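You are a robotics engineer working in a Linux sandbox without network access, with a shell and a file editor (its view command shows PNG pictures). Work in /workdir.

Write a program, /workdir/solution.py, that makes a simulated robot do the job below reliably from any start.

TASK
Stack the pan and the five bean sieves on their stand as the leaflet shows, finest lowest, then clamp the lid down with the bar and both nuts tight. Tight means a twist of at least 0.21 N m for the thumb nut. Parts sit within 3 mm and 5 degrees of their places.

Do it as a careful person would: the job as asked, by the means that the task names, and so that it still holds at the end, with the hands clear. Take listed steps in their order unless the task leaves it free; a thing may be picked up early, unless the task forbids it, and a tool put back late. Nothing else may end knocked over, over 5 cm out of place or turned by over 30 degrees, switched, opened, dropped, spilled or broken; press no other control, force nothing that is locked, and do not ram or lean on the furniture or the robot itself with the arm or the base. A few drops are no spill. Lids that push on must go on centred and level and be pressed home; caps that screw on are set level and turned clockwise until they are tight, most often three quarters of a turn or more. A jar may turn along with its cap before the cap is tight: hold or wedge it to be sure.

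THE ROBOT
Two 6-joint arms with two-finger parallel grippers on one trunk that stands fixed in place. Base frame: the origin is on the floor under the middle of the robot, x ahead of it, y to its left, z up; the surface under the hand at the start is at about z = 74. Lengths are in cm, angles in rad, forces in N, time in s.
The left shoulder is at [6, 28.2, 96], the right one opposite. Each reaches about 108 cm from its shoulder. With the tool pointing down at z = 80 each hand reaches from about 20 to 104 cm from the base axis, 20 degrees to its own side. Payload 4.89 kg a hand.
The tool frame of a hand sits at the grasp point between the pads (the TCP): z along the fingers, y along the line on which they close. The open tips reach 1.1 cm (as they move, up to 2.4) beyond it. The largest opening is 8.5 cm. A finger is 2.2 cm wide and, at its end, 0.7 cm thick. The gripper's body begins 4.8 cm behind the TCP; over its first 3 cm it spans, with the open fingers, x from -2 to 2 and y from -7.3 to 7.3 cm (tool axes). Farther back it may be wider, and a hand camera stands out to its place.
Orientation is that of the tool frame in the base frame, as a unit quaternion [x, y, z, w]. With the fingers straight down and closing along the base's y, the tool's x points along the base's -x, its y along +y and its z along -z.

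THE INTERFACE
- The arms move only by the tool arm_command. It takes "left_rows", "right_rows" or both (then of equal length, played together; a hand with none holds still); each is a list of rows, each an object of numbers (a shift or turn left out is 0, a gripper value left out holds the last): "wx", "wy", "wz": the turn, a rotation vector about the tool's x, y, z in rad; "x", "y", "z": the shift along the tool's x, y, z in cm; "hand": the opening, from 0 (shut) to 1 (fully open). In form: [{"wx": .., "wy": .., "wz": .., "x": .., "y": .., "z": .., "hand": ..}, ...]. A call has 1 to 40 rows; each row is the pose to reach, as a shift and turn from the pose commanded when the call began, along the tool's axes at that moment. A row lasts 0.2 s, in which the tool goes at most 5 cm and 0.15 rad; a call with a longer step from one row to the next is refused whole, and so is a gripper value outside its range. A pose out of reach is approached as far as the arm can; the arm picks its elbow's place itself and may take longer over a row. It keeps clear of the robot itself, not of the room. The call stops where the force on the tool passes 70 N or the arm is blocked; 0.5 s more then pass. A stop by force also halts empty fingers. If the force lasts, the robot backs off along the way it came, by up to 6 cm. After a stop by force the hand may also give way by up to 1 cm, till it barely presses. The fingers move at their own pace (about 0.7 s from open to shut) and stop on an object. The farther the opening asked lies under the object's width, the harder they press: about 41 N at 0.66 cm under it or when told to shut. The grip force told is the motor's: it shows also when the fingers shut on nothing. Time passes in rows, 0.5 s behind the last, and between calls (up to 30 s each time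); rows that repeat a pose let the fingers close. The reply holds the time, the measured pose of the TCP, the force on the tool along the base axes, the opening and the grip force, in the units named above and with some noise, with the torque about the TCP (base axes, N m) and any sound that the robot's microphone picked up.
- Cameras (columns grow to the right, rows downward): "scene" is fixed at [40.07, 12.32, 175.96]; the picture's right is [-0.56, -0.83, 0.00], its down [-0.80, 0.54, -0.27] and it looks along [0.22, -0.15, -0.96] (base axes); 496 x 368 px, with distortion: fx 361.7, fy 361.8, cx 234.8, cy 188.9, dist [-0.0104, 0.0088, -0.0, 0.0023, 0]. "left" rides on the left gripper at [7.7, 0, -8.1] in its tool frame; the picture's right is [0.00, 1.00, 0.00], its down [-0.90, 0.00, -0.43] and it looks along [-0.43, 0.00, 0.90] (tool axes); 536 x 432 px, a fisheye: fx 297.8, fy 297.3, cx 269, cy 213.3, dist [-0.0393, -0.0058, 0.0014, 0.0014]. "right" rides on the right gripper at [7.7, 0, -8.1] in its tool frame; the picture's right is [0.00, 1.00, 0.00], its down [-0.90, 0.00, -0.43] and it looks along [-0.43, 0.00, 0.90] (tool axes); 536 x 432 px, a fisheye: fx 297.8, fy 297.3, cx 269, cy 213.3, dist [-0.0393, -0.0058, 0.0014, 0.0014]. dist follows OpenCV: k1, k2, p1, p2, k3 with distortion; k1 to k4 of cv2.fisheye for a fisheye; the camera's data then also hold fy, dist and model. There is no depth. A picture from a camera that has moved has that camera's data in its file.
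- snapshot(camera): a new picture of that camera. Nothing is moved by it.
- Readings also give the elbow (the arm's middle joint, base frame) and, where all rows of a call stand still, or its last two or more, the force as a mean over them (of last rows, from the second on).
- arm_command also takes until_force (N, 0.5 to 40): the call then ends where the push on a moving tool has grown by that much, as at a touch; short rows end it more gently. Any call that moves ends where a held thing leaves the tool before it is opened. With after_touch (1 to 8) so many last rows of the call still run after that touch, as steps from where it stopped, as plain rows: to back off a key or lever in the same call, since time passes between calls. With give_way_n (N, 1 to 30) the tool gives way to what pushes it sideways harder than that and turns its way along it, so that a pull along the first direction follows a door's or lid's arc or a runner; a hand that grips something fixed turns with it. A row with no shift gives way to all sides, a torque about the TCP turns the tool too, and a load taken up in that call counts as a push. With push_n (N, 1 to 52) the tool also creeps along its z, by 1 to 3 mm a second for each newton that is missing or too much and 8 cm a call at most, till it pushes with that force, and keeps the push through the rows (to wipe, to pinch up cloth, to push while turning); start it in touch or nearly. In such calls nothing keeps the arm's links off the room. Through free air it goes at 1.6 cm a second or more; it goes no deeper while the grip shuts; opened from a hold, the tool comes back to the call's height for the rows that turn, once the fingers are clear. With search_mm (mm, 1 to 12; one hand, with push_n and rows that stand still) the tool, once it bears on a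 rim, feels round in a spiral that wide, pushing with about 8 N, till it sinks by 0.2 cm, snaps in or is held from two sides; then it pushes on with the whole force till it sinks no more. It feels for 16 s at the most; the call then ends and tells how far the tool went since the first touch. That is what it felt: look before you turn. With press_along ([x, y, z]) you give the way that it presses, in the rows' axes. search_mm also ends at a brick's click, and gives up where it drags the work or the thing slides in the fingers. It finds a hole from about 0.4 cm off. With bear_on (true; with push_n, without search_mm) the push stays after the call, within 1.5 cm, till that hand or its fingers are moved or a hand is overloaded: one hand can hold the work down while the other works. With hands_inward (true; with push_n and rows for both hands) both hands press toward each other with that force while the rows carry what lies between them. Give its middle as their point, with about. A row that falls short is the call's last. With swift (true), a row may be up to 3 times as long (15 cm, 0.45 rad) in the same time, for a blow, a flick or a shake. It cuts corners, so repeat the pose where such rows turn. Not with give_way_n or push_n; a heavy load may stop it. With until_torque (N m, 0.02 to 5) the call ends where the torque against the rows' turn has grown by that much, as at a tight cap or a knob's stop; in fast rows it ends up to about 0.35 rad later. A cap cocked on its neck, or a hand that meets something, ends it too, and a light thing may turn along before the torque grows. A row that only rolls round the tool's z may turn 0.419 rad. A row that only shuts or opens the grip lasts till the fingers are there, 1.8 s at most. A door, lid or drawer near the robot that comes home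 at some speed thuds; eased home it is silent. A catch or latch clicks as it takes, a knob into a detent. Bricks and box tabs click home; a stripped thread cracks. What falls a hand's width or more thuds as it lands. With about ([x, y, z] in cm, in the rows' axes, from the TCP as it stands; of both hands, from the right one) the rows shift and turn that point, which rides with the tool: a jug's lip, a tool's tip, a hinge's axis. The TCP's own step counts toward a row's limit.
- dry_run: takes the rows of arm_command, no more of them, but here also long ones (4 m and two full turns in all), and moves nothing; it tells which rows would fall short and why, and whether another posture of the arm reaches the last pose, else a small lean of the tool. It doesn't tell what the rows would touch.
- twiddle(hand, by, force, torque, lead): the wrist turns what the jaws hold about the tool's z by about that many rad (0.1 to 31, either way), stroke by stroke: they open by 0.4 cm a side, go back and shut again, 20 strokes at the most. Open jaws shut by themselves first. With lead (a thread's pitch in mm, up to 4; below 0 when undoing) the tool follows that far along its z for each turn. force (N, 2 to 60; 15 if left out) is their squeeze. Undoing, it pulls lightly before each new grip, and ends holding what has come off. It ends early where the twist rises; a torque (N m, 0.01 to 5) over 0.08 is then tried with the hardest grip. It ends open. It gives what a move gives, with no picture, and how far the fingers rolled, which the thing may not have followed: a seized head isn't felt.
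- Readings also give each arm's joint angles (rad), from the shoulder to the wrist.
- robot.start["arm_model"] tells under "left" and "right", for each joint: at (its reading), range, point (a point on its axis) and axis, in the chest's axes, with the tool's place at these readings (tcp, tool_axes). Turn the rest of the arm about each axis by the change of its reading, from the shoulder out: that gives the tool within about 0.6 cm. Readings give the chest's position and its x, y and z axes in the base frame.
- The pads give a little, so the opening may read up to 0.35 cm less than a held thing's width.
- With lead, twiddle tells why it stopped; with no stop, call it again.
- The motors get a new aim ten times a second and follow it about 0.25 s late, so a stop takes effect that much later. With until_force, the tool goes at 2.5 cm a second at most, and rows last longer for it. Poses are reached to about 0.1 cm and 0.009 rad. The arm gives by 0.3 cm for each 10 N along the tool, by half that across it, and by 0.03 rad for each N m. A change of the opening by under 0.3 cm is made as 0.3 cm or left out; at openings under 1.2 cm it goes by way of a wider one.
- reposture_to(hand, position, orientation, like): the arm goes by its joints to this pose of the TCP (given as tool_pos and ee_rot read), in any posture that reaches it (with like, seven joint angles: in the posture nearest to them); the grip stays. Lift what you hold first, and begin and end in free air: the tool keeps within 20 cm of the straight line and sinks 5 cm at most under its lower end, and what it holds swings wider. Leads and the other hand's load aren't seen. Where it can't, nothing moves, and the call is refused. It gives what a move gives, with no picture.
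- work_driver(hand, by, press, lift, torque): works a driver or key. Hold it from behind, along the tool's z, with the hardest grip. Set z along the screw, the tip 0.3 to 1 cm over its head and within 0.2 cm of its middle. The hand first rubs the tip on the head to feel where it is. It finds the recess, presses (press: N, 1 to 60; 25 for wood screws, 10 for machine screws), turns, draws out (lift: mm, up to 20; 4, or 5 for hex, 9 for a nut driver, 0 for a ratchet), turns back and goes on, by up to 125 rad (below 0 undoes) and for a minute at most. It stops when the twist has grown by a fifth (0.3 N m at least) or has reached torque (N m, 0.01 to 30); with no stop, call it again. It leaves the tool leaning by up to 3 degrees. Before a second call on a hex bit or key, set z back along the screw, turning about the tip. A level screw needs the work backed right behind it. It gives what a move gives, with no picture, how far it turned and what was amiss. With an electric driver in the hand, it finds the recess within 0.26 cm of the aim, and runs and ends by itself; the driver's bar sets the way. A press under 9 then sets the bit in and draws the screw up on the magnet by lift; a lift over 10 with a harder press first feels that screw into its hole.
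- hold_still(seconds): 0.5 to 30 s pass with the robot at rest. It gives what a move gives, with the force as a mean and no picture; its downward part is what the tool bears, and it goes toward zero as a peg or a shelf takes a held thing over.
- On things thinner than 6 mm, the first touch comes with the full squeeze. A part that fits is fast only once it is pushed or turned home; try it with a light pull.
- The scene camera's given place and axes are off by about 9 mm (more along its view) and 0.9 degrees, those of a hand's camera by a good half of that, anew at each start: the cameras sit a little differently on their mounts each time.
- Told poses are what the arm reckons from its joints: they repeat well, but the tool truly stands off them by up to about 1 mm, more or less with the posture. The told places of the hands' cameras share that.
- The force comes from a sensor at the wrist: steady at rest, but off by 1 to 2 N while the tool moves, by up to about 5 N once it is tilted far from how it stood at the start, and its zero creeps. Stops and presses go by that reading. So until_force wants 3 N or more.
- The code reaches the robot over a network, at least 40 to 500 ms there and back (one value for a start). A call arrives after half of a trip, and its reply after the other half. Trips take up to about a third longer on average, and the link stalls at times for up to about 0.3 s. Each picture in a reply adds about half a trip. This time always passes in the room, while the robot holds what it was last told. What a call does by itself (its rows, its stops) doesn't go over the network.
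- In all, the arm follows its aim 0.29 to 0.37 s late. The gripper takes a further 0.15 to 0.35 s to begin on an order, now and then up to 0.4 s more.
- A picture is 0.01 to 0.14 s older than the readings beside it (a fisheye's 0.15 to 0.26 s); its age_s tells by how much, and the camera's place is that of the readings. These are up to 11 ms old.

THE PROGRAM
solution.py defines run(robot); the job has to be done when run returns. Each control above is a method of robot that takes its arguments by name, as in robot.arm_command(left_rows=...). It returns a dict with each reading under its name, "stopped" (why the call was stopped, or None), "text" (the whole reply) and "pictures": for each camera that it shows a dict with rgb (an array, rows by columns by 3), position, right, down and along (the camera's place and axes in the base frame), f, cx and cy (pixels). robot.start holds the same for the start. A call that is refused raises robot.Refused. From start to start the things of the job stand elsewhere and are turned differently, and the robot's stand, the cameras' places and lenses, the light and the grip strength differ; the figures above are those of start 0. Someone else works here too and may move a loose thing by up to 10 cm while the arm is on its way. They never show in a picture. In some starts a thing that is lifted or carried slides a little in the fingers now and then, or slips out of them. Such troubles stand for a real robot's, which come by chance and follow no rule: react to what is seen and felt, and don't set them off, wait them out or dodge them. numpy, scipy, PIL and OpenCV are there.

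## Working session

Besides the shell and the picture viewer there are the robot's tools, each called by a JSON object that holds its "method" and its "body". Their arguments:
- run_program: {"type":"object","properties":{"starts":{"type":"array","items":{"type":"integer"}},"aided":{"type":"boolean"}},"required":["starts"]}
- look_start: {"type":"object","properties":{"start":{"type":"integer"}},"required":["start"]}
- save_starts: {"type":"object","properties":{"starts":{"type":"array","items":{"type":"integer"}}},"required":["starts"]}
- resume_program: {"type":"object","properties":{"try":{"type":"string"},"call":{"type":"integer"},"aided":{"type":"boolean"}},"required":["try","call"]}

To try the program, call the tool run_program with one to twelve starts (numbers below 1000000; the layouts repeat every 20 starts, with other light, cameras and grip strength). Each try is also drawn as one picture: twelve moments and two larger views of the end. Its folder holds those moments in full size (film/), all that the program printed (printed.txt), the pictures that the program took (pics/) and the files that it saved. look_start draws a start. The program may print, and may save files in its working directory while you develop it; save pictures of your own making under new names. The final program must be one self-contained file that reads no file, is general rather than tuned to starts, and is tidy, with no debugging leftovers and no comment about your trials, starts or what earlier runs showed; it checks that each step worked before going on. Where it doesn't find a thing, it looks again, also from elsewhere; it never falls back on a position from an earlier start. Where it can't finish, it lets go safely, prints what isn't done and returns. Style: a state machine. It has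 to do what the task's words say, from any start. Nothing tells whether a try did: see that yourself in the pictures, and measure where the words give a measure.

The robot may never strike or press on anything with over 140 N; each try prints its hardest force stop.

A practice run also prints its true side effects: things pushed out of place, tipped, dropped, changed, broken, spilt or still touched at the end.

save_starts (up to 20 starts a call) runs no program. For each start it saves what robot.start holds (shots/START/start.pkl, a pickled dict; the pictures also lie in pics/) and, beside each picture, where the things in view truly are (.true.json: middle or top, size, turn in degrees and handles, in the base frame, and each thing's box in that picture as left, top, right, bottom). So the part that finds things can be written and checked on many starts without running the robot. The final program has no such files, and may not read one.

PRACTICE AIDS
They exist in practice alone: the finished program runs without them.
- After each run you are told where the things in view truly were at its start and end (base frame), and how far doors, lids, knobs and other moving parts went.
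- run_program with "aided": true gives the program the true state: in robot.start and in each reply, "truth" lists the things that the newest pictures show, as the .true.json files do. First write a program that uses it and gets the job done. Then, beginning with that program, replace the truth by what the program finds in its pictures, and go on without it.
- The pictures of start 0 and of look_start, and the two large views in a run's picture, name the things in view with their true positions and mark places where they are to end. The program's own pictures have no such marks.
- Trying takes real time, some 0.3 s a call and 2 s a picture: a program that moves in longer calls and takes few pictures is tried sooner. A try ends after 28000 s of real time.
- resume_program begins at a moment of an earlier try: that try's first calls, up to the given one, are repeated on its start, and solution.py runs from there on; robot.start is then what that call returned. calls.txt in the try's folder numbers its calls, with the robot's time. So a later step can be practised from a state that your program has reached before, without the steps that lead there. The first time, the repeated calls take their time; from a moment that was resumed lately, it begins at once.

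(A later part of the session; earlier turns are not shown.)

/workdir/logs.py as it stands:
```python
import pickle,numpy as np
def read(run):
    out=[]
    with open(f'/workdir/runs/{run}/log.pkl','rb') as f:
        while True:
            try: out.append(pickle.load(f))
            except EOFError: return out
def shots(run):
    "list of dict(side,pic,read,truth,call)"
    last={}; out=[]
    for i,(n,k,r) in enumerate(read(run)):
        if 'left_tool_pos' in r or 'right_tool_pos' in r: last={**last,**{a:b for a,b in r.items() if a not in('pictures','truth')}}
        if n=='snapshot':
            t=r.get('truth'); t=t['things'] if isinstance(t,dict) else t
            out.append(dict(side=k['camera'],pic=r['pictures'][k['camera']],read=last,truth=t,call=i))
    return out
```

```bash
cd /workdir; grep -n -B12 -A14 "no hand can" runs/032_start74/dbg.txt | cut -c1-170; echo; grep -n -A22 "^red: the left" runs/032_start76/dbg.txt | cut -c1-150; python3 - <<'E'
import logs,numpy as np,cv2
S=logs.shots('032_start76')
cv2.imwrite('v/a.png',np.hstack([S[-1]['pic']['rgb'],S[-2]['pic']['rgb']])[...,::-1])
E
```

```text
145-      in hand lid (0.00 -0.02 4.14 t 0.0 0.0 y -135.3) 0.83 | loose (0.01 -0.01 4.04 t 0.0 0.1 y -135.3) 0.90 
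146-      stand (59.79 -13.86 74.00 t 0.0 0.0 y 89.3) None
147-      mark red (59.76 -13.79 90.00 t 0.0 0.0 y 89.2) 1.0 off [0.17 0.13 0.  ]
148-== lower lid right t 313.4 call 176
149-      in hand lid (0.03 0.03 4.13 t 0.0 0.0 y -135.3) 0.92 | loose (0.03 0.03 4.07 t 0.1 -0.1 y -135.3) 0.98 
150-   [181 t=321.9 stopped in row 10 (right hand): the force on the tool changed by as much as was asked; the]
151-      touched True short -0.00 [-0.03  0.02] [-0.9  0.1  1.2]
152-== inspect lid right t 321.9 call 181
153-      stand (59.76 -13.85 74.00 t 0.0 0.0 y 89.3) 0.8930041152263375
154-      seated lid (0.04 0.09 0.08 t 0.1 0.1 y -0.0) 0.8440366972477065
155-== accept lid right t 326.5 call 185
156-== approach lid right t 326.5 call 185
157:bar: no hand can get at it
158-== recover bar right t 326.5 call 185
159-== locate bar right t 330.4 call 187
160-      stand (59.79 -13.82 74.00 t 0.0 0.0 y 89.2) 0.9191616766467066
161-      seated bar (0.48 0.23 0.02 t -0.0 0.1 y -1.1) 0.05925925925925926
162-      on stack bar (-1.09 -0.31 2.30 t -1.0 0.1 y -2.2) 0.24299065420560748
163-      find bar 0.95 (49.60 -12.77 74.00 t 0.0 0.0 y 90.3)
164-== approach bar right t 337.5 call 193
165-      find bar 0.82 (49.54 -12.74 74.00 t 0.0 0.0 y 90.2)
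166-      grasp right (49.52 -5.74 77.00 t 0.0 0.0 y -89.8) cost 21.6 moved 0.06 gap 0.29 drag_clear (44.37 -8.77 77.00 t 0.0 0.0 y -89.7)
167-== take bar right t 352.6 call 196
168-      grip 3.4 [-0.78  0.05  0.38] (49.51 -5.79 77.03 t -0.2 -0.0 y -89.8)
169-== drag_clear bar right t 360.4 call 199
170-== approach bar right t 366.2 call 201
171-      find bar 0.92 (44.46 -15.74 74.00 t 0.0 0.0 y 90.1)

143:red: the left arm stopped: stopped in row 10 (left hand): the held thing left the tool; the commanded pose is now the measured one
144-== recover red left t 320.2 call 166
145-== locate red left t 323.4 call 168
146-        propped 0.68 (47.68 5.22 75.16 t 7.1 -10.6 y 0.5) 1.00 0.64
147-      find red 0.51 (47.68 5.22 75.16 t 7.1 -10.6 y 0.5)
148-== approach red right t 332.1 call 172
149-        propped 0.40 (47.70 5.48 75.29 t 4.8 -9.2 y 0.1) 0.94 0.38
150-        propped 0.57 (47.79 5.65 75.08 t 0.2 -12.1 y 0.0) 0.94 0.38
151-        propped 0.23 (43.10 -3.96 77.89 t -16.2 -16.1 y -2.5) 0.58 0.09
152-      find red 0.40 None
153-        propped 0.40 (47.29 5.25 75.16 t 5.7 -8.1 y 0.2) 1.00 0.32
154-        propped 0.70 (47.92 4.85 74.99 t -10.5 -1.0 y 0.0) 1.00 0.62
155-      find red 0.64 (47.92 4.85 74.99 t -10.5 -1.0 y 0.0)
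156-        propped 0.40 (48.34 5.20 75.20 t -9.9 -0.6 y 0.0) 0.86 0.35
157-        propped 0.72 (47.74 5.02 75.60 t -1.2 -1.2 y -0.0) 0.86 0.46
158-        propped 0.21 (50.68 9.70 78.70 t 32.5 0.1 y -0.0) 0.57 0.15
159-      find red 0.40 None
160-        propped 0.40 (47.97 4.90 74.99 t -10.4 -1.7 y 0.1) 1.00 0.61
161-        propped 0.68 (47.97 4.90 75.04 t -11.0 1.3 y -0.0) 1.00 0.63
162-      find red 0.65 (47.97 4.90 75.04 t -11.0 1.3 y -0.0)
163-        propped 0.40 (48.21 4.80 75.08 t -9.2 -0.3 y -0.0) 0.86 0.29
164-        propped 0.72 (47.62 5.00 75.73 t -0.5 1.4 y 0.0) 0.86 0.38
165-        propped 0.24 (51.09 0.53 78.46 t 32.4 -0.2 y -0.0) 0.56 0.13
```

View /workdir/v/a.png

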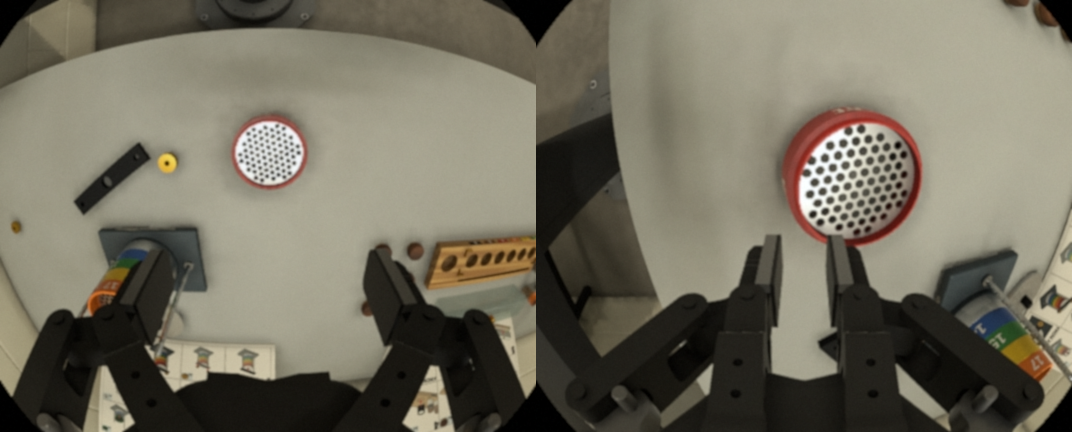

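```bash
cd /workdir; cat dev.py; python3 - <<'E'
import logs,numpy as np,cv2
S=logs.shots('032_start76')
a=S[-2]['pic']['rgb'][90:270,225:405]
S=logs.shots('028_start1051')
print([(s['call'],s['read']['right_tool_pos']) for s in S[-4:]], [x for x in S[-1]['truth'] if 'pan' in x['name']])
ims=[a]
for s in S[-2:]:
    r=s['pic']['rgb']; ims.append(r[70:290,150:370])
cv2.imwrite('v/a.png',np.hstack([cv2.resize(i,(500,500),interpolation=cv2.INTER_CUBIC) for i in ims])[...,::-1])
L=logs.read('032_start77')
for i,(n,k,r) in enumerate(L[:110]):
    if n=='hold_still' and r['right_width']<1: print(i,r['right_tool_pos'][2],r.get('right_mean force'),r['right_torque'],r['right_gripper_force'])
E
```

```text
import numpy as np,cv2,time
np.set_printoptions(suppress=True,linewidth=220,precision=3)
from logs import *; from mont import mont
import glob,os
for _f in sorted(glob.glob('/workdir/src/[a-h]_*.py')): exec(compile(open(_f).read(),_f,'exec'))
class FakeArm:
    def __init__(s,side): s.side=side; s.mount=np.zeros(6); s.calibrated=False
def mkview(s,arms):
    side=s.get('side') or s['cam']; a=arms[side]; r=s['read']
    a.pose=frame(r[side+'_tool_pos'],Rotation.from_quat(r[side+'_ee_rot']).as_rotvec()); a.width=r[side+'_width']
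    v=View(s['pic'],a); v.rgb=s['pic']['rgb']; v.s=s; v.side=side; return v
def mkparts(truth):
    out=[]
    for t in truth:
        n=t['name']; p=None
        if 'stand' in n and 'sieve' in n: p=stand()
        elif 'pan' in n: p=pan()
        elif 'lid' in n: p=lid()
        elif 'sieve' in n and n.split()[0] in SIEVES: p=sieve(n.split()[0],SIEVES[n.split()[0]])
        elif 'clamp bar' in n: p=bar()
        elif 'thumb nut' in n: p=nut('nut')
        if p: p.pose=upright(*t['centre'][:2],t['foot_top_z'][0],np.radians(t['yaw'])); p.true=p.pose.copy(); out.append(p)
    return out
def alltruth(S):
    T={}
    for s in S:
        for t in s['truth'] or []: T.setdefault((t['name'],round(t['centre'][0]),round(t['centre'][1])),t)
    return list(T.values())
def overlay(v,items,sc=2,others=None,crop=None):
    im=cv2.resize(v.rgb[...,::-1].copy(),None,fx=sc,fy=sc,interpolation=cv2.INTER_CUBIC)
    for part,pose in items:
        l=Outline(v,part,pose,[p for p in (others or []) if p is not part])
        if not l.count: continue
        o,f=l.offsets(2.5)
        for u,g in zip(l.pixels,(f>.03)&(abs(o)<1)):
            cv2.circle(im,tuple(np.round(((u+.5)*sc-.5)*16).astype(int)),14,(0,255,0) if g else (255,0,255),-1,cv2.LINE_AA,4)
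    if crop: im=im[crop[1]*sc:crop[3]*sc,crop[0]*sc:crop[2]*sc]
    return im
RUNS=['007_start%d'%i for i in(1,2,3,7,10,12,15,16)]

def old(run,idx,arms): return [mkview(pickle.load(open('/workdir/runs/%s/snap_%03d.pkl'%(run,i),'rb')),arms) for i in idx]
def case(e):
    a=FakeArm(e['shot']['side']); a.mount=e['mount']; a.calibrated=True
    return mkview(e['shot'],{a.side:a}),mkparts(e['others']),np.array(e['t']['centre'])
[(250, [51.48, -41.39, 86.89]), (253, [51.05, -36.83, 107.98]), (256, [51.32, -41.48, 86.79]), (259, [51.01, -36.94, 107.98])] [{'name': 'silver catch pan', 'centre': [53.8, -36.9, 76.8], 'size': [10.7, 10.7, 3.6], 'yaw': 82.0, 'tilt': 169, 'foot_top_z': [74.0, 79.7]}]
43 77.8 [-0.03, -0.33, 1.23] [0.04, 0.04, 0.03] 28.9
47 103.63 [0.72, -0.5, -0.93] [0.1, 0.15, 0.0] 29.5
50 83.98 [0.08, -0.46, -0.33] [0.1, 0.1, 0.02] 29.1
64 77.79 [-0.2, -0.72, 1.17] [0.08, -0.02, 0.0] 29.1
68 103.44 [0.11, 0.08, -0.94] [-0.04, 0.07, 0.01] 28.8
71 87.03 [0.42, -0.72, -0.2] [0.12, 0.13, 0.03] 28.6
85 77.88 [-0.01, -0.3, 0.57] [0.05, 0.04, 0.0] 29.2
89 103.5 [0.03, -0.35, -0.67] [0.09, 0.08, -0.01] 28.9
92 90.07 [0.12, -0.14, -0.39] [0.06, 0.05, 0.01] 28.9
```

View /workdir/v/a.png

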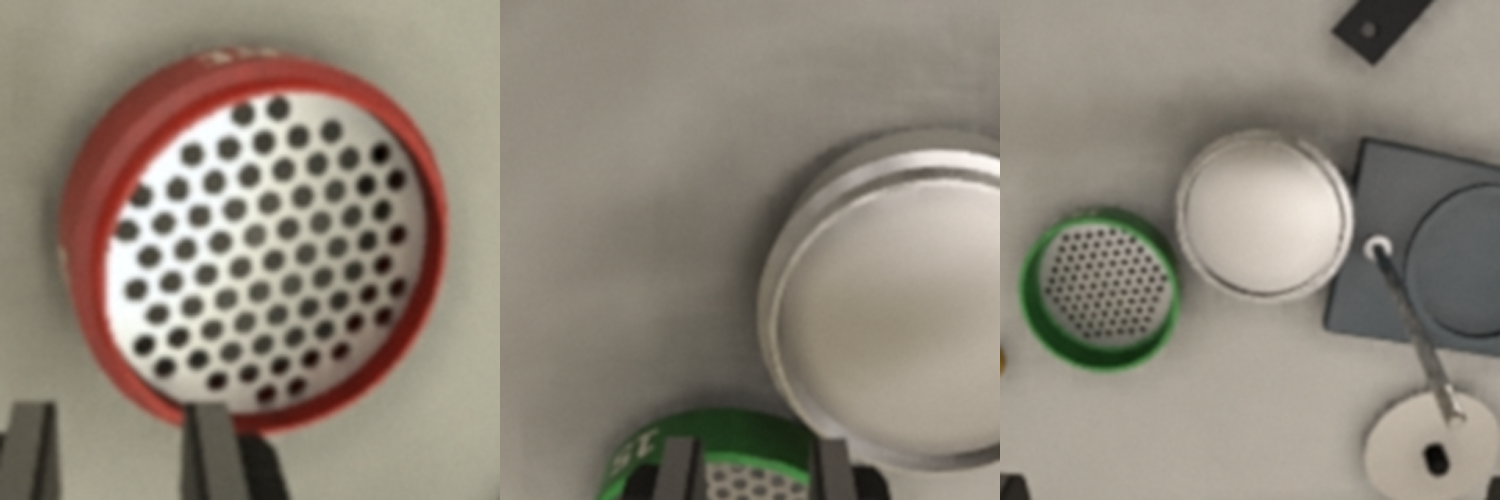

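```bash
cd /workdir; ls; wc -l src/*.py; cat build.sh; diff -r src src_v6 | head
```

```text
__pycache__
build.sh
cal0.npy
cal0.py
cases
dev.py
lay.py
lib0.py
logs.py
mkcases.py
mock.py
mont.py
o0.txt
o1.txt
o2.txt
o25_a.txt
o29a.txt
o29b.txt
o3.txt
o4_after.txt
o4_before.txt
o5.txt
o6.txt
o7_after.txt
o7_before.txt
pics
r28.pkl
replay.py
runs
shots
solution.py
src
src_v1
src_v2
src_v3
src_v4
src_v5
src_v6
start0
t1.py
t10.py
t11.py
t12.py
t13.py
t14.py
t15.py
t16.py
t17.py
t18.py
t19.py
t2.py
t20.py
t21.py
t22.py
t23.py
t24.py
t25.py
t26.py
t27.py
t28.py
t29.py
t3.py
t30.py
t31.py
t32.py
t4.py
t5.py
t6.py
t7.py
t8.py
t9.py
v
vis0.py
   99 src/a_base.py
  193 src/b_model.py
  409 src/c_vision.py
  194 src/d_arm.py
  799 src/e_job.py
    2 src/t_am.py
   17 src/t_bar.py
   35 src/t_drop.py
   11 src/t_dry.py
    1 src/t_resume.py
   18 src/t_survey.py
   35 src/t_torque.py
   38 src/t_turn.py
   41 src/z_dev.py
 1892 total
#!/bin/bash
cd /workdir
if [ "$1" = final ]; then cat src/[a-h]_*.py | grep -v '# dbg$' | cat -s | python3 -c "
import sys,re
s=sys.stdin.read()
s=re.sub(r'\n+(?=(def |class |# -----))', '\n\n\n', s)
s=re.sub(r'(# -{20,}[^\n]*)\n\n\n', r'\1\n\n', s)
sys.stdout.write(s)" > solution.py
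else cat src/[a-h]_*.py $@ src/z_dev.py > solution.py; fi
python3 -m py_compile solution.py && wc -l solution.py
```

```bash
cd /workdir; cat src/a_base.py src/b_model.py
```

```text
"""Stack the pan, the five sieves and the lid on their stand and clamp them with the bar and nuts.

Lengths are in cm, angles in rad.  Poses are 4 x 4 matrices in the base frame; a part's own frame
has its origin in the middle of its foot and z up.
"""
from itertools import product

import cv2
import numpy as np
from scipy.spatial.transform import Rotation

TABLE = 74.0
TRAVEL = 103.5          # height of the TCP at which hand and load pass over the rods
UP = np.array([0.0, 0.0, 1.0])


class Trouble(Exception):
    """A step did not work out."""


# ---------------------------------------------------------------- geometry

def unit(v):
    return v / (np.linalg.norm(v, axis=-1, keepdims=True) + 1e-12)


def wrap(angle):
    return (angle + np.pi) % (2 * np.pi) - np.pi


def direction(angle):
    return np.stack([np.cos(angle), np.sin(angle), 0 * angle], -1)


def frame(position=(0, 0, 0), turn=(0, 0, 0)):
    pose = np.eye(4)
    pose[:3, :3] = Rotation.from_rotvec(turn).as_matrix()
    pose[:3, 3] = position
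    return pose


def upright(x, y, z=TABLE, yaw=0.0):
    return frame((x, y, z), (0, 0, yaw))


def carry(pose, points):
    return points @ pose[:3, :3].T + pose[:3, 3]


def inverse(pose):
    return np.linalg.inv(pose)


def shifted(pose, shift):
    return frame(shift) @ pose


def raised(pose, height):
    return shifted(pose, height * UP)


def backed(pose, distance):
    return pose @ frame(-distance * UP)


def yaw_of(pose):
    return np.arctan2(pose[1, 0], pose[0, 0])


def tilt_of(pose):
    return np.arccos(np.clip(pose[2, 2], -1, 1))


def apart(a, b):
    """Distance between two poses as seen from above."""
    return np.linalg.norm(a[:2, 3] - b[:2, 3])


def facing(pose, like, freely=False):
    """The pose, turned about its own axis (freely, or by a half turn) to face as another does."""
    change = inverse(pose) @ like
    turn = np.arctan2(change[1, 0] - change[0, 1], change[0, 0] + change[1, 1])
    return pose @ frame(turn=(turn if freely else np.pi * np.round(turn / np.pi)) * UP)


def hand_pose(position, heading, lean=(0, 0)):
    """Fingers down, the camera's side toward `heading`, then leaned by a level rotation vector."""
    pose = frame(position, (lean[0], lean[1], 0))
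    x = direction(heading)
    pose[:3, :3] = pose[:3, :3] @ np.column_stack([x, np.cross(-UP, x), -UP])
    return pose


def heading_and_lean(pose):
    axis = np.cross(-UP, pose[:3, 2])
    lean = unit(axis) * np.arctan2(np.linalg.norm(axis), -pose[2, 2])
    return yaw_of(frame(turn=-lean) @ pose), lean[:2]


# ---------------------------------------------------------------- the parts

BRIGHT = np.ones(3) / 3
ANY = np.zeros(3)


def tint(hue):
    """Weights on red, green and blue that answer to a hue and not to grey."""
    return np.cos(np.radians(hue - np.array([0, 120, 240]))) * 2 / 3


class Solid:
    """An upright cylinder (one half size) or box (two), or a hole of that form.

    `tone` is the colour measure that falls from inside to outside of its edges, None if these are not used.
    """

    def __init__(self, half, low, high, tone=None, x=0.0, hole=False, bevel=0.0, ledge=0.0, sides=False, spacing=0.4):
        self.half, self.round = np.broadcast_to(half, 2), np.isscalar(half)
        self.low, self.high, self.middle = low, high, np.array([x, 0.0, 0.0])
        self.tone, self.hole, self.bevel, self.ledge, self.sides = tone, hole, bevel, ledge, sides
        if self.round:
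            count = max(16, int(2 * np.pi * half / spacing))
            self.outward = direction(np.arange(count) * 2 * np.pi / count)
            self.rim = self.middle + half * self.outward
        else:
            rims, normals = [], []
            for k in range(4):
                steps = np.arange(-1, 1, spacing / half[1 - k % 2])[1:] * (half[1 - k % 2] - bevel)
                normal, along = direction(k * np.pi / 2), direction((k + 1) * np.pi / 2)
                rims.append(self.middle + half[k % 2] * normal + np.outer(steps, along))
                normals.append(np.tile(normal, (len(steps), 1)))
            self.rim, self.outward = np.vstack(rims), np.vstack(normals)
        if hole:
            self.outward = -self.outward

    def edges(self, eye):
        """Points of its outline as seen from the eye, with their tangents and the way out of the material."""
        facing = np.sum((eye - self.rim) * self.outward, 1) > 0
        upper, lower = np.flatnonzero(facing != (eye[2] > self.high)), np.flatnonzero(facing)
        index, top = np.r_[upper, lower], np.arange(len(upper) + len(lower)) < len(upper)
        outward, along = self.outward[index], np.cross(UP, self.outward[index])
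        points = self.rim[index] + np.where(top[:, None], self.high * UP, self.low * UP + self.ledge * outward)
        outward = outward + np.outer(np.where(top, 1, -1), UP)
        if self.bevel:
            normal = unit(np.cross(along, points - eye))
            points += self.bevel * (normal * np.sign(np.sum(normal * outward, 1))[:, None] - outward)
        if self.hole:
            share = (np.where(top, self.low, self.high) - eye[2]) / (points[:, 2] - eye[2])
            through = eye + share[:, None] * (points - eye) - self.middle
            keep = np.hypot(through[:, 0], through[:, 1]) < self.half[0] + 0.02 - self.ledge * top
            points, along, outward = points[keep], along[keep], outward[keep]
        if self.sides:
            heights = np.outer(np.arange(self.low + 0.2, self.high - 0.1, 0.4), UP)
            for side in np.outer((1, -1), unit(np.cross(UP, eye - self.middle))):
                points = np.vstack([points, self.middle + self.half[0] * side + heights])
                along = np.vstack([along, np.tile(UP, (len(heights), 1))])
                outward = np.vstack([outward, np.tile(side, (len(heights), 1))])
        return points, along, outward

    def hides(self, eye, points, margin):
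        """Which points lie behind it, seen from the eye."""
        start, ray = eye - self.middle, points - eye + 1e-9
        lower = np.r_[-self.half, self.low] - margin
        upper = np.r_[self.half, self.high] + margin
        a, b = (lower - start) / ray, (upper - start) / ray
        enter, leave = np.minimum(a, b).max(1), np.maximum(a, b).min(1)
        if self.round:
            square = np.sum(ray[:, :2] ** 2, 1)
            nearest = -(ray[:, :2] @ start[:2]) / square
            chord = np.sqrt(np.maximum(nearest ** 2 - (start[:2] @ start[:2] - upper[0] ** 2) / square, 0))
            enter, leave = np.maximum(enter, nearest - chord), np.minimum(leave, nearest + chord)
        return np.maximum(enter, 0) < np.minimum(leave, 1)

    def distance(self, points):
        """How far points are from it, taking it to reach down to the table."""
        flat = np.abs((points - self.middle)[:, :2])
        beside = np.linalg.norm(flat, axis=1, keepdims=True) - self.half[0] if self.round else flat - self.half
        gaps = np.column_stack([beside, points[:, 2] - self.high])
        return np.linalg.norm(np.maximum(gaps, 0), axis=1) + np.minimum(gaps.max(1), 0)


class Part:
    """A thing of the job: what it looks like, and where it was last seen."""

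    def __init__(self, name, kind, solids, hue=None):
        self.name, self.kind, self.solids, self.hue = name, kind, solids, hue
        self.round = solids[0].round
        self.pose = None

    def edges(self, eye):
        found = []
        for solid in self.solids:
            if solid.tone is not None:
                points, along, outward = solid.edges(eye)
                keep = np.ones(len(points), bool)
                for other in self.solids:
                    if other is not solid and other.high > solid.high and not other.hole:
                        keep &= ~other.hides(eye, points + (0.25, 0.25, 0) * outward, 0.02)
                found.append(np.hstack([points, along, outward, np.tile(solid.tone, (len(points), 1))])[keep])
        return np.hsplit(np.vstack(found), 4)


def gap_to(points, parts):
    """The least distance from the points to the parts."""
    return min(solid.distance(carry(inverse(part.pose), points)).min() for part in parts
               for solid in part.solids if not solid.hole and solid.high - solid.low > 0.1)


RING, WALL, PITCH, SPIGOT = 5.35, 0.35, 2.8, 0.8
PLATE, ROD, ROD_TOP = 2.0, 7.6, 22.3
NUT, NUT_HEIGHT, BAR_HEIGHT, LID_TOP = 1.46, 1.6, 1.2, 1.25
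BAR_SEAT = PLATE + 6 * PITCH + LID_TOP - 0.05
SIEVES = {"blue": 222, "green": 124, "yellow": 47, "orange": 23, "red": 1}      # finest first; hue
BRASS = 42


def circle(radius, height, tone=ANY, hole=False, spacing=0.4):
    return Solid(radius, height - 0.001, height, tone, hole=hole, spacing=spacing)


def sieve(name, hue):
    top = SPIGOT + PITCH
    return Part(name, "ring", [Solid(RING, SPIGOT, top, tint(hue)),
                               Solid(RING - WALL, 1.0, top + 0.03, tint(hue), hole=True, ledge=0.3)], hue)


def pan():
    top = SPIGOT + PITCH
    return Part("pan", "ring", [Solid(RING, SPIGOT, top, ANY), circle(RING - 0.04, top),
                                Solid(RING - WALL, 1.0, top, ANY, hole=True), circle(RING - WALL, top, hole=True)])


def lid():
    return Part("lid", "lid", [Solid(RING, SPIGOT, LID_TOP), circle(RING, LID_TOP),
                               Solid(0.84, LID_TOP, 3.3, -BRIGHT, sides=True, spacing=0.2)])


def bar():
    holes = [Solid(radius, 0.05, BAR_HEIGHT, -BRIGHT, x, hole=True)
             for radius, x in ((0.5, -ROD), (1.05, 0), (0.5, ROD))]
    return Part("bar", "bar", [Solid((9.2, 1.7), 0, BAR_HEIGHT, -BRIGHT, bevel=0.05, spacing=0.3), *holes])


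def nut(name):
    return Part(name, "nut", [Solid(NUT, 0.4, NUT_HEIGHT, tint(BRASS), spacing=0.3),
                              circle(NUT, NUT_HEIGHT, spacing=0.3), circle(0.42, NUT_HEIGHT, BRIGHT, hole=True)])


class FallenNut(Part):
    """A nut on its foot, its back or its side; `lie` is the nut's own frame in the upright frame of this."""

    FOOT = frame()
    OVER = frame(NUT_HEIGHT * UP, (0, np.pi, 0))
    SIDE = frame((-1.05, 0, NUT), (0, np.pi / 2, 0))

    def __init__(self, lie):
        def disc_and_collar(disc, collar):
            return [Solid(NUT, *disc, ANY, sides=True, spacing=0.3), Solid(0.8, *collar, ANY, sides=True, spacing=0.25),
                    circle(0.42, NUT_HEIGHT, BRIGHT, hole=True)]

        super().__init__("nut", "nut", disc_and_collar((0.5, NUT_HEIGHT), (0, 0.5)))
        self.underside = Part("nut", "nut", disc_and_collar((0, 1.1), (1.1, NUT_HEIGHT)))
        self.lie, self.round = lie, lie is not self.SIDE

    def edges(self, eye):
        sees_top = carry(inverse(self.lie), eye)[2] > NUT_HEIGHT / 2
        face, place = (self, self.lie) if sees_top else (self.underside, self.lie @ self.OVER)
        points, along, outward, tone = Part.edges(face, carry(inverse(place), eye))
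        return carry(place, points), along @ place[:3, :3].T, outward @ place[:3, :3].T, tone


def stand():
    solids = [Solid((9.8, 6.6), 0.4, PLATE, -BRIGHT, bevel=0.25)]
    for x in (-ROD, ROD):
        solids += [Solid(0.8, PLATE, PLATE + 0.8, ANY, x), Solid(0.4, PLATE + 0.8, ROD_TOP, ANY, x, sides=True)]
    return Part("stand", "stand", solids)


def rod_tip():
    return Part("rod", "rod", [Solid(0.4, -1.1, 0, BRIGHT, bevel=0.05, sides=True, spacing=0.1)])


def hand_solids(width):
    """The gripper as boxes, each with its frame in the tool's."""
    solids = [(frame(), Solid((2.0, 4.0), -9.0, -4.8))]
    for side in (-1, 1):
        for near, far, depth, low, high in ((0, 0.7, 1.1, -1.4, 2.4), (0.3, 1.5, 1.35, -3.0, 1.3),
                                            (0.2, 7.3 - width / 2, 2.0, -9.0, -2.2)):
            solids.append((frame((0, side * (width + near + far) / 2, 0)), Solid((depth, (far - near) / 2), low, high)))
    return solids
```

```bash
cd /workdir; cat src/c_vision.py
```

```text
# ---------------------------------------------------------------- seeing

class View:
    """A picture from a hand's fisheye camera, with its colours taken relative to the table's."""

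    def __init__(self, picture, arm):
        self.arm, self.hand = arm, arm.pose.copy()
        axes = Rotation.from_matrix(np.column_stack([picture["right"], picture["down"], picture["along"]]))
        self.told = frame(picture["position"], axes.as_rotvec())
        self.focus = np.array([picture["f"], picture["fy"]])
        self.centre = np.array([picture["cx"], picture["cy"]])
        self.lens = np.r_[np.ravel(picture["dist"])[3::-1], 1.0]
        self.fingers = [(self.hand @ place, solid) for place, solid in hand_solids(arm.width)]
        pixels = picture["rgb"][:260:3, 40:-40:3].reshape(-1, 3).astype(float)
        level = pixels.mean(1)
        plain = (np.ptp(pixels, axis=1) < 0.35 * level) & (level > np.percentile(level, 35)) & (pixels.max(1) < 250)
        self.white = np.median(pixels[plain if plain.any() else slice(None)], axis=0)
        self.image = (picture["rgb"] / self.white).astype(np.float32)

    @property
    def camera(self):
        return self.told @ frame(self.arm.mount[:3], self.arm.mount[3:])

    def project(self, points):
        q = carry(inverse(self.camera), points)
        radius = np.hypot(q[..., 0], q[..., 1]) + 1e-9
        angle = np.minimum(np.arctan2(radius, q[..., 2]), 1.5)
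        return q[..., :2] * (angle * np.polyval(self.lens, angle ** 2) / radius)[..., None] * self.focus + self.centre

    def shows(self, points, others=()):
        """Which points are in the picture and hidden neither by the fingers nor by the other parts."""
        pixels, eye = self.project(points), self.camera[:3, 3]
        seen = np.all((pixels > 3) & (pixels < np.array(self.image.shape[1::-1]) - 4), 1)
        seen &= np.linalg.norm((pixels - self.centre) / self.focus, axis=1) < 0.95
        for pose, solid in self.fingers + [(part.pose, solid) for part in others for solid in part.solids]:
            if not solid.hole:
                back = inverse(pose)
                seen &= ~solid.hides(carry(back, eye), carry(back, points + 0.4 * unit(eye - points)), 0.12)
        return seen

    def sample(self, pixels):
        pixels = pixels.astype(np.float32)
        return cv2.remap(self.image, pixels[..., 0], pixels[..., 1], cv2.INTER_CUBIC, borderMode=cv2.BORDER_REPLICATE)


class Outline:
    """The edges that a part at a supposed pose has in one view, and the contrast across each of them."""

    STEP = 0.5

    def __init__(self, view, part, pose, others=(), reach=0.0):
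        self.view, self.part, self.pose = view, part, pose
        points, along, outward, tone = part.edges(carry(inverse(pose), view.camera[:3, 3]))
        seen = view.shows(carry(pose, points), others)
        self.count, self.share = int(seen.sum()), seen.mean()
        if self.count < 8:
            self.count = 0
            return
        self.points, tone = carry(pose, points[seen]), tone[seen]
        self.pixels = view.project(self.points)
        slope = np.stack([view.project(self.points + 0.01 * axis) - self.pixels for axis in np.eye(3)], -1) / 0.01
        along = unit(np.einsum("nij,nj->ni", slope, along[seen] @ pose[:3, :3].T))
        self.normal = along[:, ::-1] * (1, -1)
        self.normal *= np.sign(np.einsum("ni,nij,nj->n", self.normal, slope, outward[seen] @ pose[:3, :3].T))[:, None]
        self.gain = np.einsum("ni,nij->nj", self.normal, slope)
        self.half = int((reach * np.linalg.norm(self.gain, axis=1).max() + 4) / self.STEP)
        across = np.arange(-self.half - 1, self.half + 2) * self.STEP
        line = self.pixels[:, None] + self.normal[:, None] * across[:, None]
        self.colours = sum(view.sample(line + k * along[:, None]) for k in (-1, 0, 1)) / 3
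        fall = self.colours[:, :-2] - self.colours[:, 2:]
        self.contrast = np.where(tone.any(1)[:, None], np.maximum(np.einsum("nkc,nc->nk", fall, tone), 0),
                                 np.linalg.norm(fall, axis=2) / np.sqrt(3))

    def motion(self, pose):
        """Pixels by which each edge moves per shift and turn of the given frame, along its own axes."""
        return np.hstack([self.gain @ pose[:3, :3], np.cross(self.points - pose[:3, 3], self.gain) @ pose[:3, :3]])

    def score(self, moves):
        """How much contrast the edges meet after each of several moves (edges by moves, in pixels)."""
        index = np.clip(np.rint(moves / self.STEP).astype(int) + self.half, 0, 2 * self.half)
        return np.take_along_axis(self.contrast / (self.contrast + 0.05), index, 1).sum(0)

    def offsets(self, window):
        """How far off the picture has each edge, in pixels, and how strong it is there."""
        c, rows = self.contrast, np.arange(self.count)
        across = (np.arange(c.shape[1]) - self.half) * self.STEP
        peak = np.zeros_like(c)
        peak[:, 1:-1] = c[:, 1:-1] * ((c[:, 1:-1] >= c[:, :-2]) & (c[:, 1:-1] > c[:, 2:]))
        peak *= (np.abs(across) <= window) / (1 + (across / window) ** 2)
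        best = np.clip(peak.argmax(1), 1, c.shape[1] - 2)
        before, top, after = c[rows, best - 1], c[rows, best], c[rows, best + 1]
        between = np.clip(0.5 * (before - after) / np.minimum(before - 2 * top + after, -1e-6), -0.5, 0.5)
        return across[best] + between * self.STEP, top * (peak.max(1) > 0)

    def weights(self, window):
        offsets, strength = self.offsets(window)
        return offsets, strength ** 2 / (strength ** 2 + 0.07 ** 2) / (1 + (offsets / (0.35 * window)) ** 2)

    def match(self):
        """Share of the edges that the picture has where they should be."""
        if not self.count:
            return 0.0
        offsets, strength = self.offsets(2.5)
        limit = max(1.0, 0.07 * np.median(np.linalg.norm(self.gain, axis=1)))
        return np.mean((strength > 0.03) & (np.abs(offsets) < limit))


def moved(pose, twist):
    return pose @ frame(twist[:3], twist[3:])


def outlines(views, part, pose, others, reach=0.0):
    return [line for line in (Outline(view, part, pose, others, reach) for view in views) if line.count]


def slide(views, part, pose, others, reach):
    """The pose, moved level by up to `reach` to where the part's edges meet most contrast."""
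    lines = outlines(views, part, pose, others, 1.5 * reach)
    steps = np.linspace(-reach, reach, 15)
    turns = [0.0] if part.round else np.linspace(-reach, reach, 9) / 14
    twists = np.array([(x, y, 0, 0, 0, turn) for x in steps for y in steps for turn in turns])
    if not lines:
        return pose
    return moved(pose, twists[np.argmax(sum(line.score(line.motion(pose) @ twists.T) for line in lines))])


def settle(views, part, pose, others, freedom, windows=(2.5, 2.0, 1.5, 1.5)):
    """Least squares on the edges; `freedom` is how far each shift and turn may be expected to go."""
    freedom, total = np.asarray(freedom, float), np.zeros(6)
    for window in windows:
        normal, right = np.eye(6), -total / (freedom + 1e-9)
        for line in outlines(views, part, pose, others):
            offsets, weights = line.weights(window)
            motion = line.motion(pose) * freedom
            normal += 0.3 * motion.T @ (motion * weights[:, None])
            right += 0.3 * motion.T @ (offsets * weights)
        twist = np.linalg.solve(normal, right) * freedom
        pose, total = moved(pose, twist), total + twist
    return pose


def level_freedom(part):
    return np.array([2, 2, 0, 0, 0, 0 if part.round else 0.2])


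def fit(views, part, pose, others=(), reach=0.6):
    """The pose of a part that stands level near the given pose."""
    while reach > 0.15:
        pose, reach = slide(views, part, pose, others, reach), reach / 2.5
    return settle(views, part, pose, others, level_freedom(part))


def calibrate(arm, views, parts, others):
    """Find how the camera really sits on the hand, from several views of the same parts.

    Returns the poses of the parts as this arm sees them.
    """
    poses = [part.pose for part in parts]
    own = {(i, view): fit([view], part, part.pose, others(part), 1.2) for i, part in enumerate(parts) for view in views}
    spread = np.r_[0.5, 0.5, 0.7, 0.012, 0.012, 0.012, np.concatenate([level_freedom(part) for part in parts]), 0.5]
    for window in (3, 3, 3, 2.5, 2, 1.5, 1.5, 1.5):
        normal, right = np.eye(len(spread)), np.zeros(len(spread))
        right[:6] = -arm.mount / spread[:6]
        for i, part in enumerate(parts):
            for view in views:
                line = Outline(view, part, own.get((i, view), poses[i]), others(part))
                if line.share < 0.4 or not line.count or (window < 3 and line.match() < 0.4):
                    continue
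                offsets, weights = line.weights(window)
                if own:
                    there = carry(poses[i] @ inverse(line.pose), line.points)
                    gap = np.sum((line.points - there) * line.gain, 1)
                    offsets, weights = offsets + gap, weights * (line.match() > 0.4) / (1 + np.mean(gap ** 2) / 25)
                motion = np.zeros((line.count, len(spread)))
                motion[:, :6] = -line.motion(view.camera)
                motion[:, 6 * i + 6:6 * i + 12] = line.motion(poses[i])
                motion[:, -1] = 1
                motion *= spread
                normal += 0.1 * motion.T @ (motion * weights[:, None])
                right += 0.1 * motion.T @ (offsets * weights)
        step = np.linalg.solve(normal, right) * spread
        arm.mount = arm.mount + step[:6]
        poses = [moved(pose, twist) for pose, twist in zip(poses, step[6:-1].reshape(-1, 6))]
        own = {}
    return poses


def ramp(value, none, full):
    return np.clip((value - none) / (full - none), 0, 1)


def blurred(image, size):
    return cv2.GaussianBlur(image, (0, 0), size)


class Plan:
    """A view redrawn as a map of the level at some height, for finding parts by colour and form."""

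    CELL, MARGIN = 0.3, 12.0

    def __init__(self, view, height, area, others=()):
        xs, ys = (np.arange(low - self.MARGIN, high + self.MARGIN, self.CELL) for low, high in area)
        self.points = np.stack([*np.meshgrid(xs, ys), np.full((len(ys), len(xs)), height)], -1)
        coarse = self.points[1::3, 1::3]
        shown = view.shows(coarse.reshape(-1, 3), others).reshape(coarse.shape[:2]).astype(np.float32)
        self.shown = (cv2.resize(shown, (len(xs), len(ys))) > 0.9).astype(np.float32)
        self.image = np.maximum(view.sample(view.project(self.points)), 1e-3)
        self.hue, self.vivid, self.light = cv2.split(cv2.cvtColor(self.image, cv2.COLOR_RGB2HSV))
        reach = np.arange(-40, 41) * self.CELL
        self.x, self.y = np.meshgrid(reach, reach)

    def coloured(self, hue, vivid=0.3, spread=11):
        off = np.abs((self.hue - hue + 180) % 360 - 180)
        return ramp(off, spread + 3, spread - 3) * ramp(self.vivid, 0.65 * vivid, vivid)

    def plain(self):
        return ramp(self.vivid, 0.25, 0.15) * ramp(self.light, 0.45, 0.6)

    def black(self):
        return ramp(self.light, 0.45, 0.33) * ramp(self.vivid, 0.4, 0.3)

    def mean(self, values, zone, least=0.5):
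        """The mean over a zone laid round each cell, zero where too little of the zone is seen."""
        rows, columns = (np.flatnonzero(zone.any(axis)) for axis in (1, 0))
        zone = zone[rows[0]:rows[-1] + 1, columns[0]:columns[-1] + 1].astype(np.float32) / zone.sum()
        total, seen = (cv2.filter2D(a, -1, zone, borderType=cv2.BORDER_CONSTANT)
                       for a in (np.float32(values) * self.shown, self.shown))
        return total / np.maximum(seen, least)

    def band(self, inner, outer):
        radius = np.hypot(self.x, self.y)
        return (radius >= inner) & (radius <= outer)

    def oblong(self, half, yaw):
        c, s = np.cos(yaw), np.sin(yaw)
        return (np.abs(c * self.x + s * self.y) <= half[0]) & (np.abs(c * self.y - s * self.x) <= half[1])

    def roundness(self, radii):
        """How much of a circle's edge runs round each cell."""
        smooth = blurred(np.log(self.light), 0.7)
        down, right = (g * cv2.erode(self.shown, np.ones((5, 5))) for g in np.gradient(smooth))
        total = np.zeros_like(smooth)
        for c, s, _ in direction(np.arange(16) * np.pi / 16):
            across, along = np.abs(right * c + down * s), np.abs(down * c - right * s)
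            edge = np.float32(np.maximum(across - 2 * along, 0) / (across + 0.02))
            for side in (-1, 1):
                total += np.max([np.roll(edge, np.rint(side * r * np.array([s, c]) / self.CELL).astype(int), (0, 1))
                                 for r in radii], axis=0)
        return total / 32

    def likeness(self, part):
        """For each cell, how like the part it looks there, and at which yaw."""
        if not part.round:
            half = part.solids[0].half
            body = self.black() if part.kind == "bar" else self.coloured(210, 0.1, 25) * ramp(self.vivid, 0.35, 0.25)
            yaws = np.arange(0, np.pi, 0.1 if part.kind == "bar" else 0.16)
            scores = np.array([self.mean(body, self.oblong(half, yaw), 0.7) -
                               self.mean(body, self.oblong(half + 2, yaw) & ~self.oblong(half + 0.6, yaw))
                               for yaw in yaws])
            return scores.max(0), yaws[scores.argmax(0)]
        if part.kind == "nut":
            shine = ramp(self.light / np.maximum(blurred(self.light, 8), 1e-3), 1.12, 1.3)
            body = np.maximum(self.coloured(BRASS, 0.35), shine)
            score = self.mean(body, self.band(0.5, 1.4), 0.8) - 1.5 * self.mean(body, self.band(2.3, 3.0))
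        elif part.kind == "lid":
            score = self.mean(self.black(), self.band(0, 0.7), 0.8) * self.mean(self.plain(), self.band(2.2, 4.2)) ** 3
        elif part.hue is None:
            floor, knob = self.mean(self.plain(), self.band(0, 5.0)), self.mean(self.black(), self.band(0, 3))
            score = 1.5 * self.roundness((RING - WALL, RING)) * floor ** 4 * (1 - 15 * knob)
        else:
            body = self.coloured(part.hue, 0.27, 11 if part.hue < 90 else 18)
            score = (1.3 * self.mean(body, self.band(4.6, 5.6)) - self.mean(body, self.band(0, 2.5))
                     - self.mean(body, self.band(7.5, 8.5)))
        return score, 0 * score

    def candidates(self, part, count=3, least=0.3):
        score, yaws = self.likeness(part)
        edge = int(self.MARGIN / self.CELL)
        score = score[edge:-edge, edge:-edge].copy()
        points, yaws = self.points[edge:-edge, edge:-edge], yaws[edge:-edge, edge:-edge]
        found = []
        while len(found) < count and score.max() > least:
            best = np.unravel_index(score.argmax(), score.shape)
            found.append((score[best], upright(*points[best][:2], TABLE, yaws[best])))
            score[np.linalg.norm(points - points[best], axis=-1) < max(part.solids[0].half)] = 0
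        return found


def sightings(view, part, area, others=()):
    """Where a part like this stands on the table within the area, as (certainty, pose)."""
    height = TABLE + {"ring": 2.4 if part.hue is not None else 3.6, "lid": 2.3}.get(part.kind, 1.2)
    found = []
    for likeness, pose in Plan(view, height, area, others).candidates(part):
        pose = fit([view], part, pose, others, 0.6 if part.kind == "nut" else 1.2)
        loose = settle([view], part, pose, others, level_freedom(part) + (0, 0, 0.7, 0, 0, 0))
        line = Outline(view, part, pose if view.arm.calibrated else loose, others)
        free = all(other.solids[0].distance(carry(inverse(other.pose), pose[None, :3, 3] + UP))[0]
                   > min(part.solids[0].half) - 1 for other in others)
        if line.share > 0.45 and line.match() > 0.5 and free:
            found.append((min(likeness, 0.8) * line.match() * line.share ** 0.5, pose))
    return found


def agreement(views, part, pose, others):
    """How well the views bear a pose out, or None if they hardly show the place."""
    lines = [line for line in outlines(views, part, pose, others) if line.share > 0.3]
    return np.average([line.match() for line in lines], weights=[line.count for line in lines]) if lines else None


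def proof(view, part, pose, others):
    """How well a view shows a part on the stack. A sieve's rim is like the lid's, so the black knob has to show too."""
    if part.kind == "lid":
        knob = part.solids[-1]
        top = carry(pose, 0.6 * knob.rim + knob.high * UP)
        if np.percentile(view.sample(view.project(top[None])), 80) > 0.35:
            return 0.0
    return agreement([view], part, pose, others) or 0.0


def match(view, part, pose, others=()):
    return Outline(view, part, pose, others).match()


def best_of(view, part, trials, others, reach):
    """The best pose, free to tilt and rise, that can be reached from several trial poses."""
    trials = [slide([view], part, trial, others, reach) for trial in trials]
    trials.sort(key=lambda trial: -match(view, part, trial, others))
    freedom = (0.5, 0.5, 0.5, 0.1, 0.1, 0 if part.round else 0.03)
    poses = [settle([view], part, trial, others, freedom, (4, 3, 2, 1.5, 1.5)) for trial in trials[:3]]
    return max(poses, key=lambda pose: match(view, part, pose, others))


def propped(view, part, area, others):
    """Where a fallen sieve, pan or lid lies partly or wholly on other things, as (certainty, pose)."""
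    eye, middle, height = view.camera[:3, 3], (SPIGOT + part.solids[0].high) / 2, TABLE + 4.5
    leans = [np.zeros(3), *(tilt * way for tilt in (0.2, 0.4, 0.6) for way in direction(np.arange(8) * np.pi / 4))]
    guesses = [(0.4, [part.pose])] if part.pose is not None and part.pose[2, 3] < height else []
    for likeness, seen in Plan(view, height, area).candidates(part, 2, 0.2):
        ray, trials = (np.r_[seen[:2, 3], height] - eye) / (height - eye[2]), []
        for lean in leans:
            about = backed(frame(turn=lean), middle)
            rise = -carry(about, part.solids[0].rim)[:, 2].min()
            trials += [shifted(about, eye + ray * (base + rise - eye[2])) for base in (TABLE, TABLE + PLATE)]
        guesses.append((likeness, trials))
    found = []
    for likeness, trials in guesses:
        pose = best_of(view, part, trials, others, 1.0)
        line = Outline(view, part, pose, others)
        level = tilt_of(pose) < 0.07 and pose[2, 3] < TABLE + 0.8
        another = any(np.linalg.norm((pose - other.pose)[:3, 3]) < 1.5 for other in others)
        print('        propped %.2f' % likeness, fmt(pose), '%.2f %.2f' % (line.share, line.match()))  # dbg
        if line.share > 0.45 and line.match() > 0.6 and not (level or another):
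            found.append((min(likeness + 0.2, 0.8) * line.match() * line.share ** 0.5, pose))
    return found


def way_up(view, place, others):
    """How a nut lies near a place: the outline that finds the most edges there, and the nut's pose by it."""
    foot, back, side = map(FallenNut, (FallenNut.FOOT, FallenNut.OVER, FallenNut.SIDE))
    ways = [(foot, 0.0), (back, 0.0), *((side, k * np.pi / 8) for k in range(16))]
    lines = [Outline(view, model, fit([view], model, upright(*place, yaw), others), others) for model, yaw in ways]
    line = max(lines, key=lambda line: line.count * (line.match() - 0.25))
    print('        way up', fmt(line.pose), '%.2f' % line.share, ' '.join('%.0f' % (l.count * (l.match() - .25)) for l in lines))  # dbg
    return line, line.pose @ line.part.lie


def toppled(view, part, area, others):
    """Where a fallen nut lies on the table or on the stand's plate, any way up, as (certainty, pose)."""
    found = []
    for base in (TABLE, TABLE + PLATE):
        for likeness, seen in Plan(view, base + 1.2, area, others).candidates(part, 2, 0.25):
            place = np.r_[seen[:2, 3], base]
            if (gap_to(place[None] - 0.1 * UP, others) < 0) != (base > TABLE):
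                continue
            line, pose = way_up(view, place, others)
            if line.share > 0.5 and line.match() > 0.55:
                found.append((min(likeness + 0.2, 0.8) * line.match() * line.share ** 0.5, pose))
    return found


def fallen_sightings(view, part, area, others):
    if part.kind == "nut":
        return toppled(view, part, area, others)
    return sightings(view, part, area, others) + (propped(view, part, area, others) if part.round else [])


def in_hand(view, part, expected):
    """Where a held part lies in the tool's frame, or None if it is not seen there."""
    def slipped(sink, angle=0.0):
        pads = frame((0, 0, 1.5))
        return view.hand @ pads @ frame(sink * UP, (0, angle, 0)) @ inverse(pads) @ expected

    firm = settle([view], part, slide([view], part, slipped(0), (), 0.3), (),
                  (0.3, 0.3, 0.02, 0.003, 0.003, 0 if part.round else 0.03))
    loose = best_of(view, part, [slipped(sink) for sink in (0, 0.3, 0.6, 0.9, 1.2)], (), 0.4)
    if match(view, part, loose) < 0.75:
        trials = [slipped(sink, angle) for sink in (0, 0.4, 0.8) for angle in np.arange(-0.42, 0.43, 0.07)]
        loose = best_of(view, part, [loose, *trials], (), 0.7)
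    gain, change = match(view, part, loose) - match(view, part, firm), inverse(firm) @ loose
    clear = part.kind != "nut" and (change[2, 3] < -0.15 or tilt_of(change) > 0.03)
    pose = loose if gain > (0.02 if clear else 0.12) else firm
    print('      in hand', part.name, fmt(inverse(view.hand) @ firm), '%.2f' % match(view, part, firm), '| loose', fmt(inverse(view.hand) @ loose), '%.2f' % match(view, part, loose), 'LOOSE' if pose is loose else '')  # dbg
    return inverse(view.hand) @ pose if match(view, part, pose) > 0.45 else None


def fmt(pose):  # dbg
    return '(%.2f %.2f %.2f t %.1f %.1f y %.1f)' % (*pose[:3, 3], *np.degrees(pose[:2, 2]), np.degrees(yaw_of(pose)))  # dbg
```

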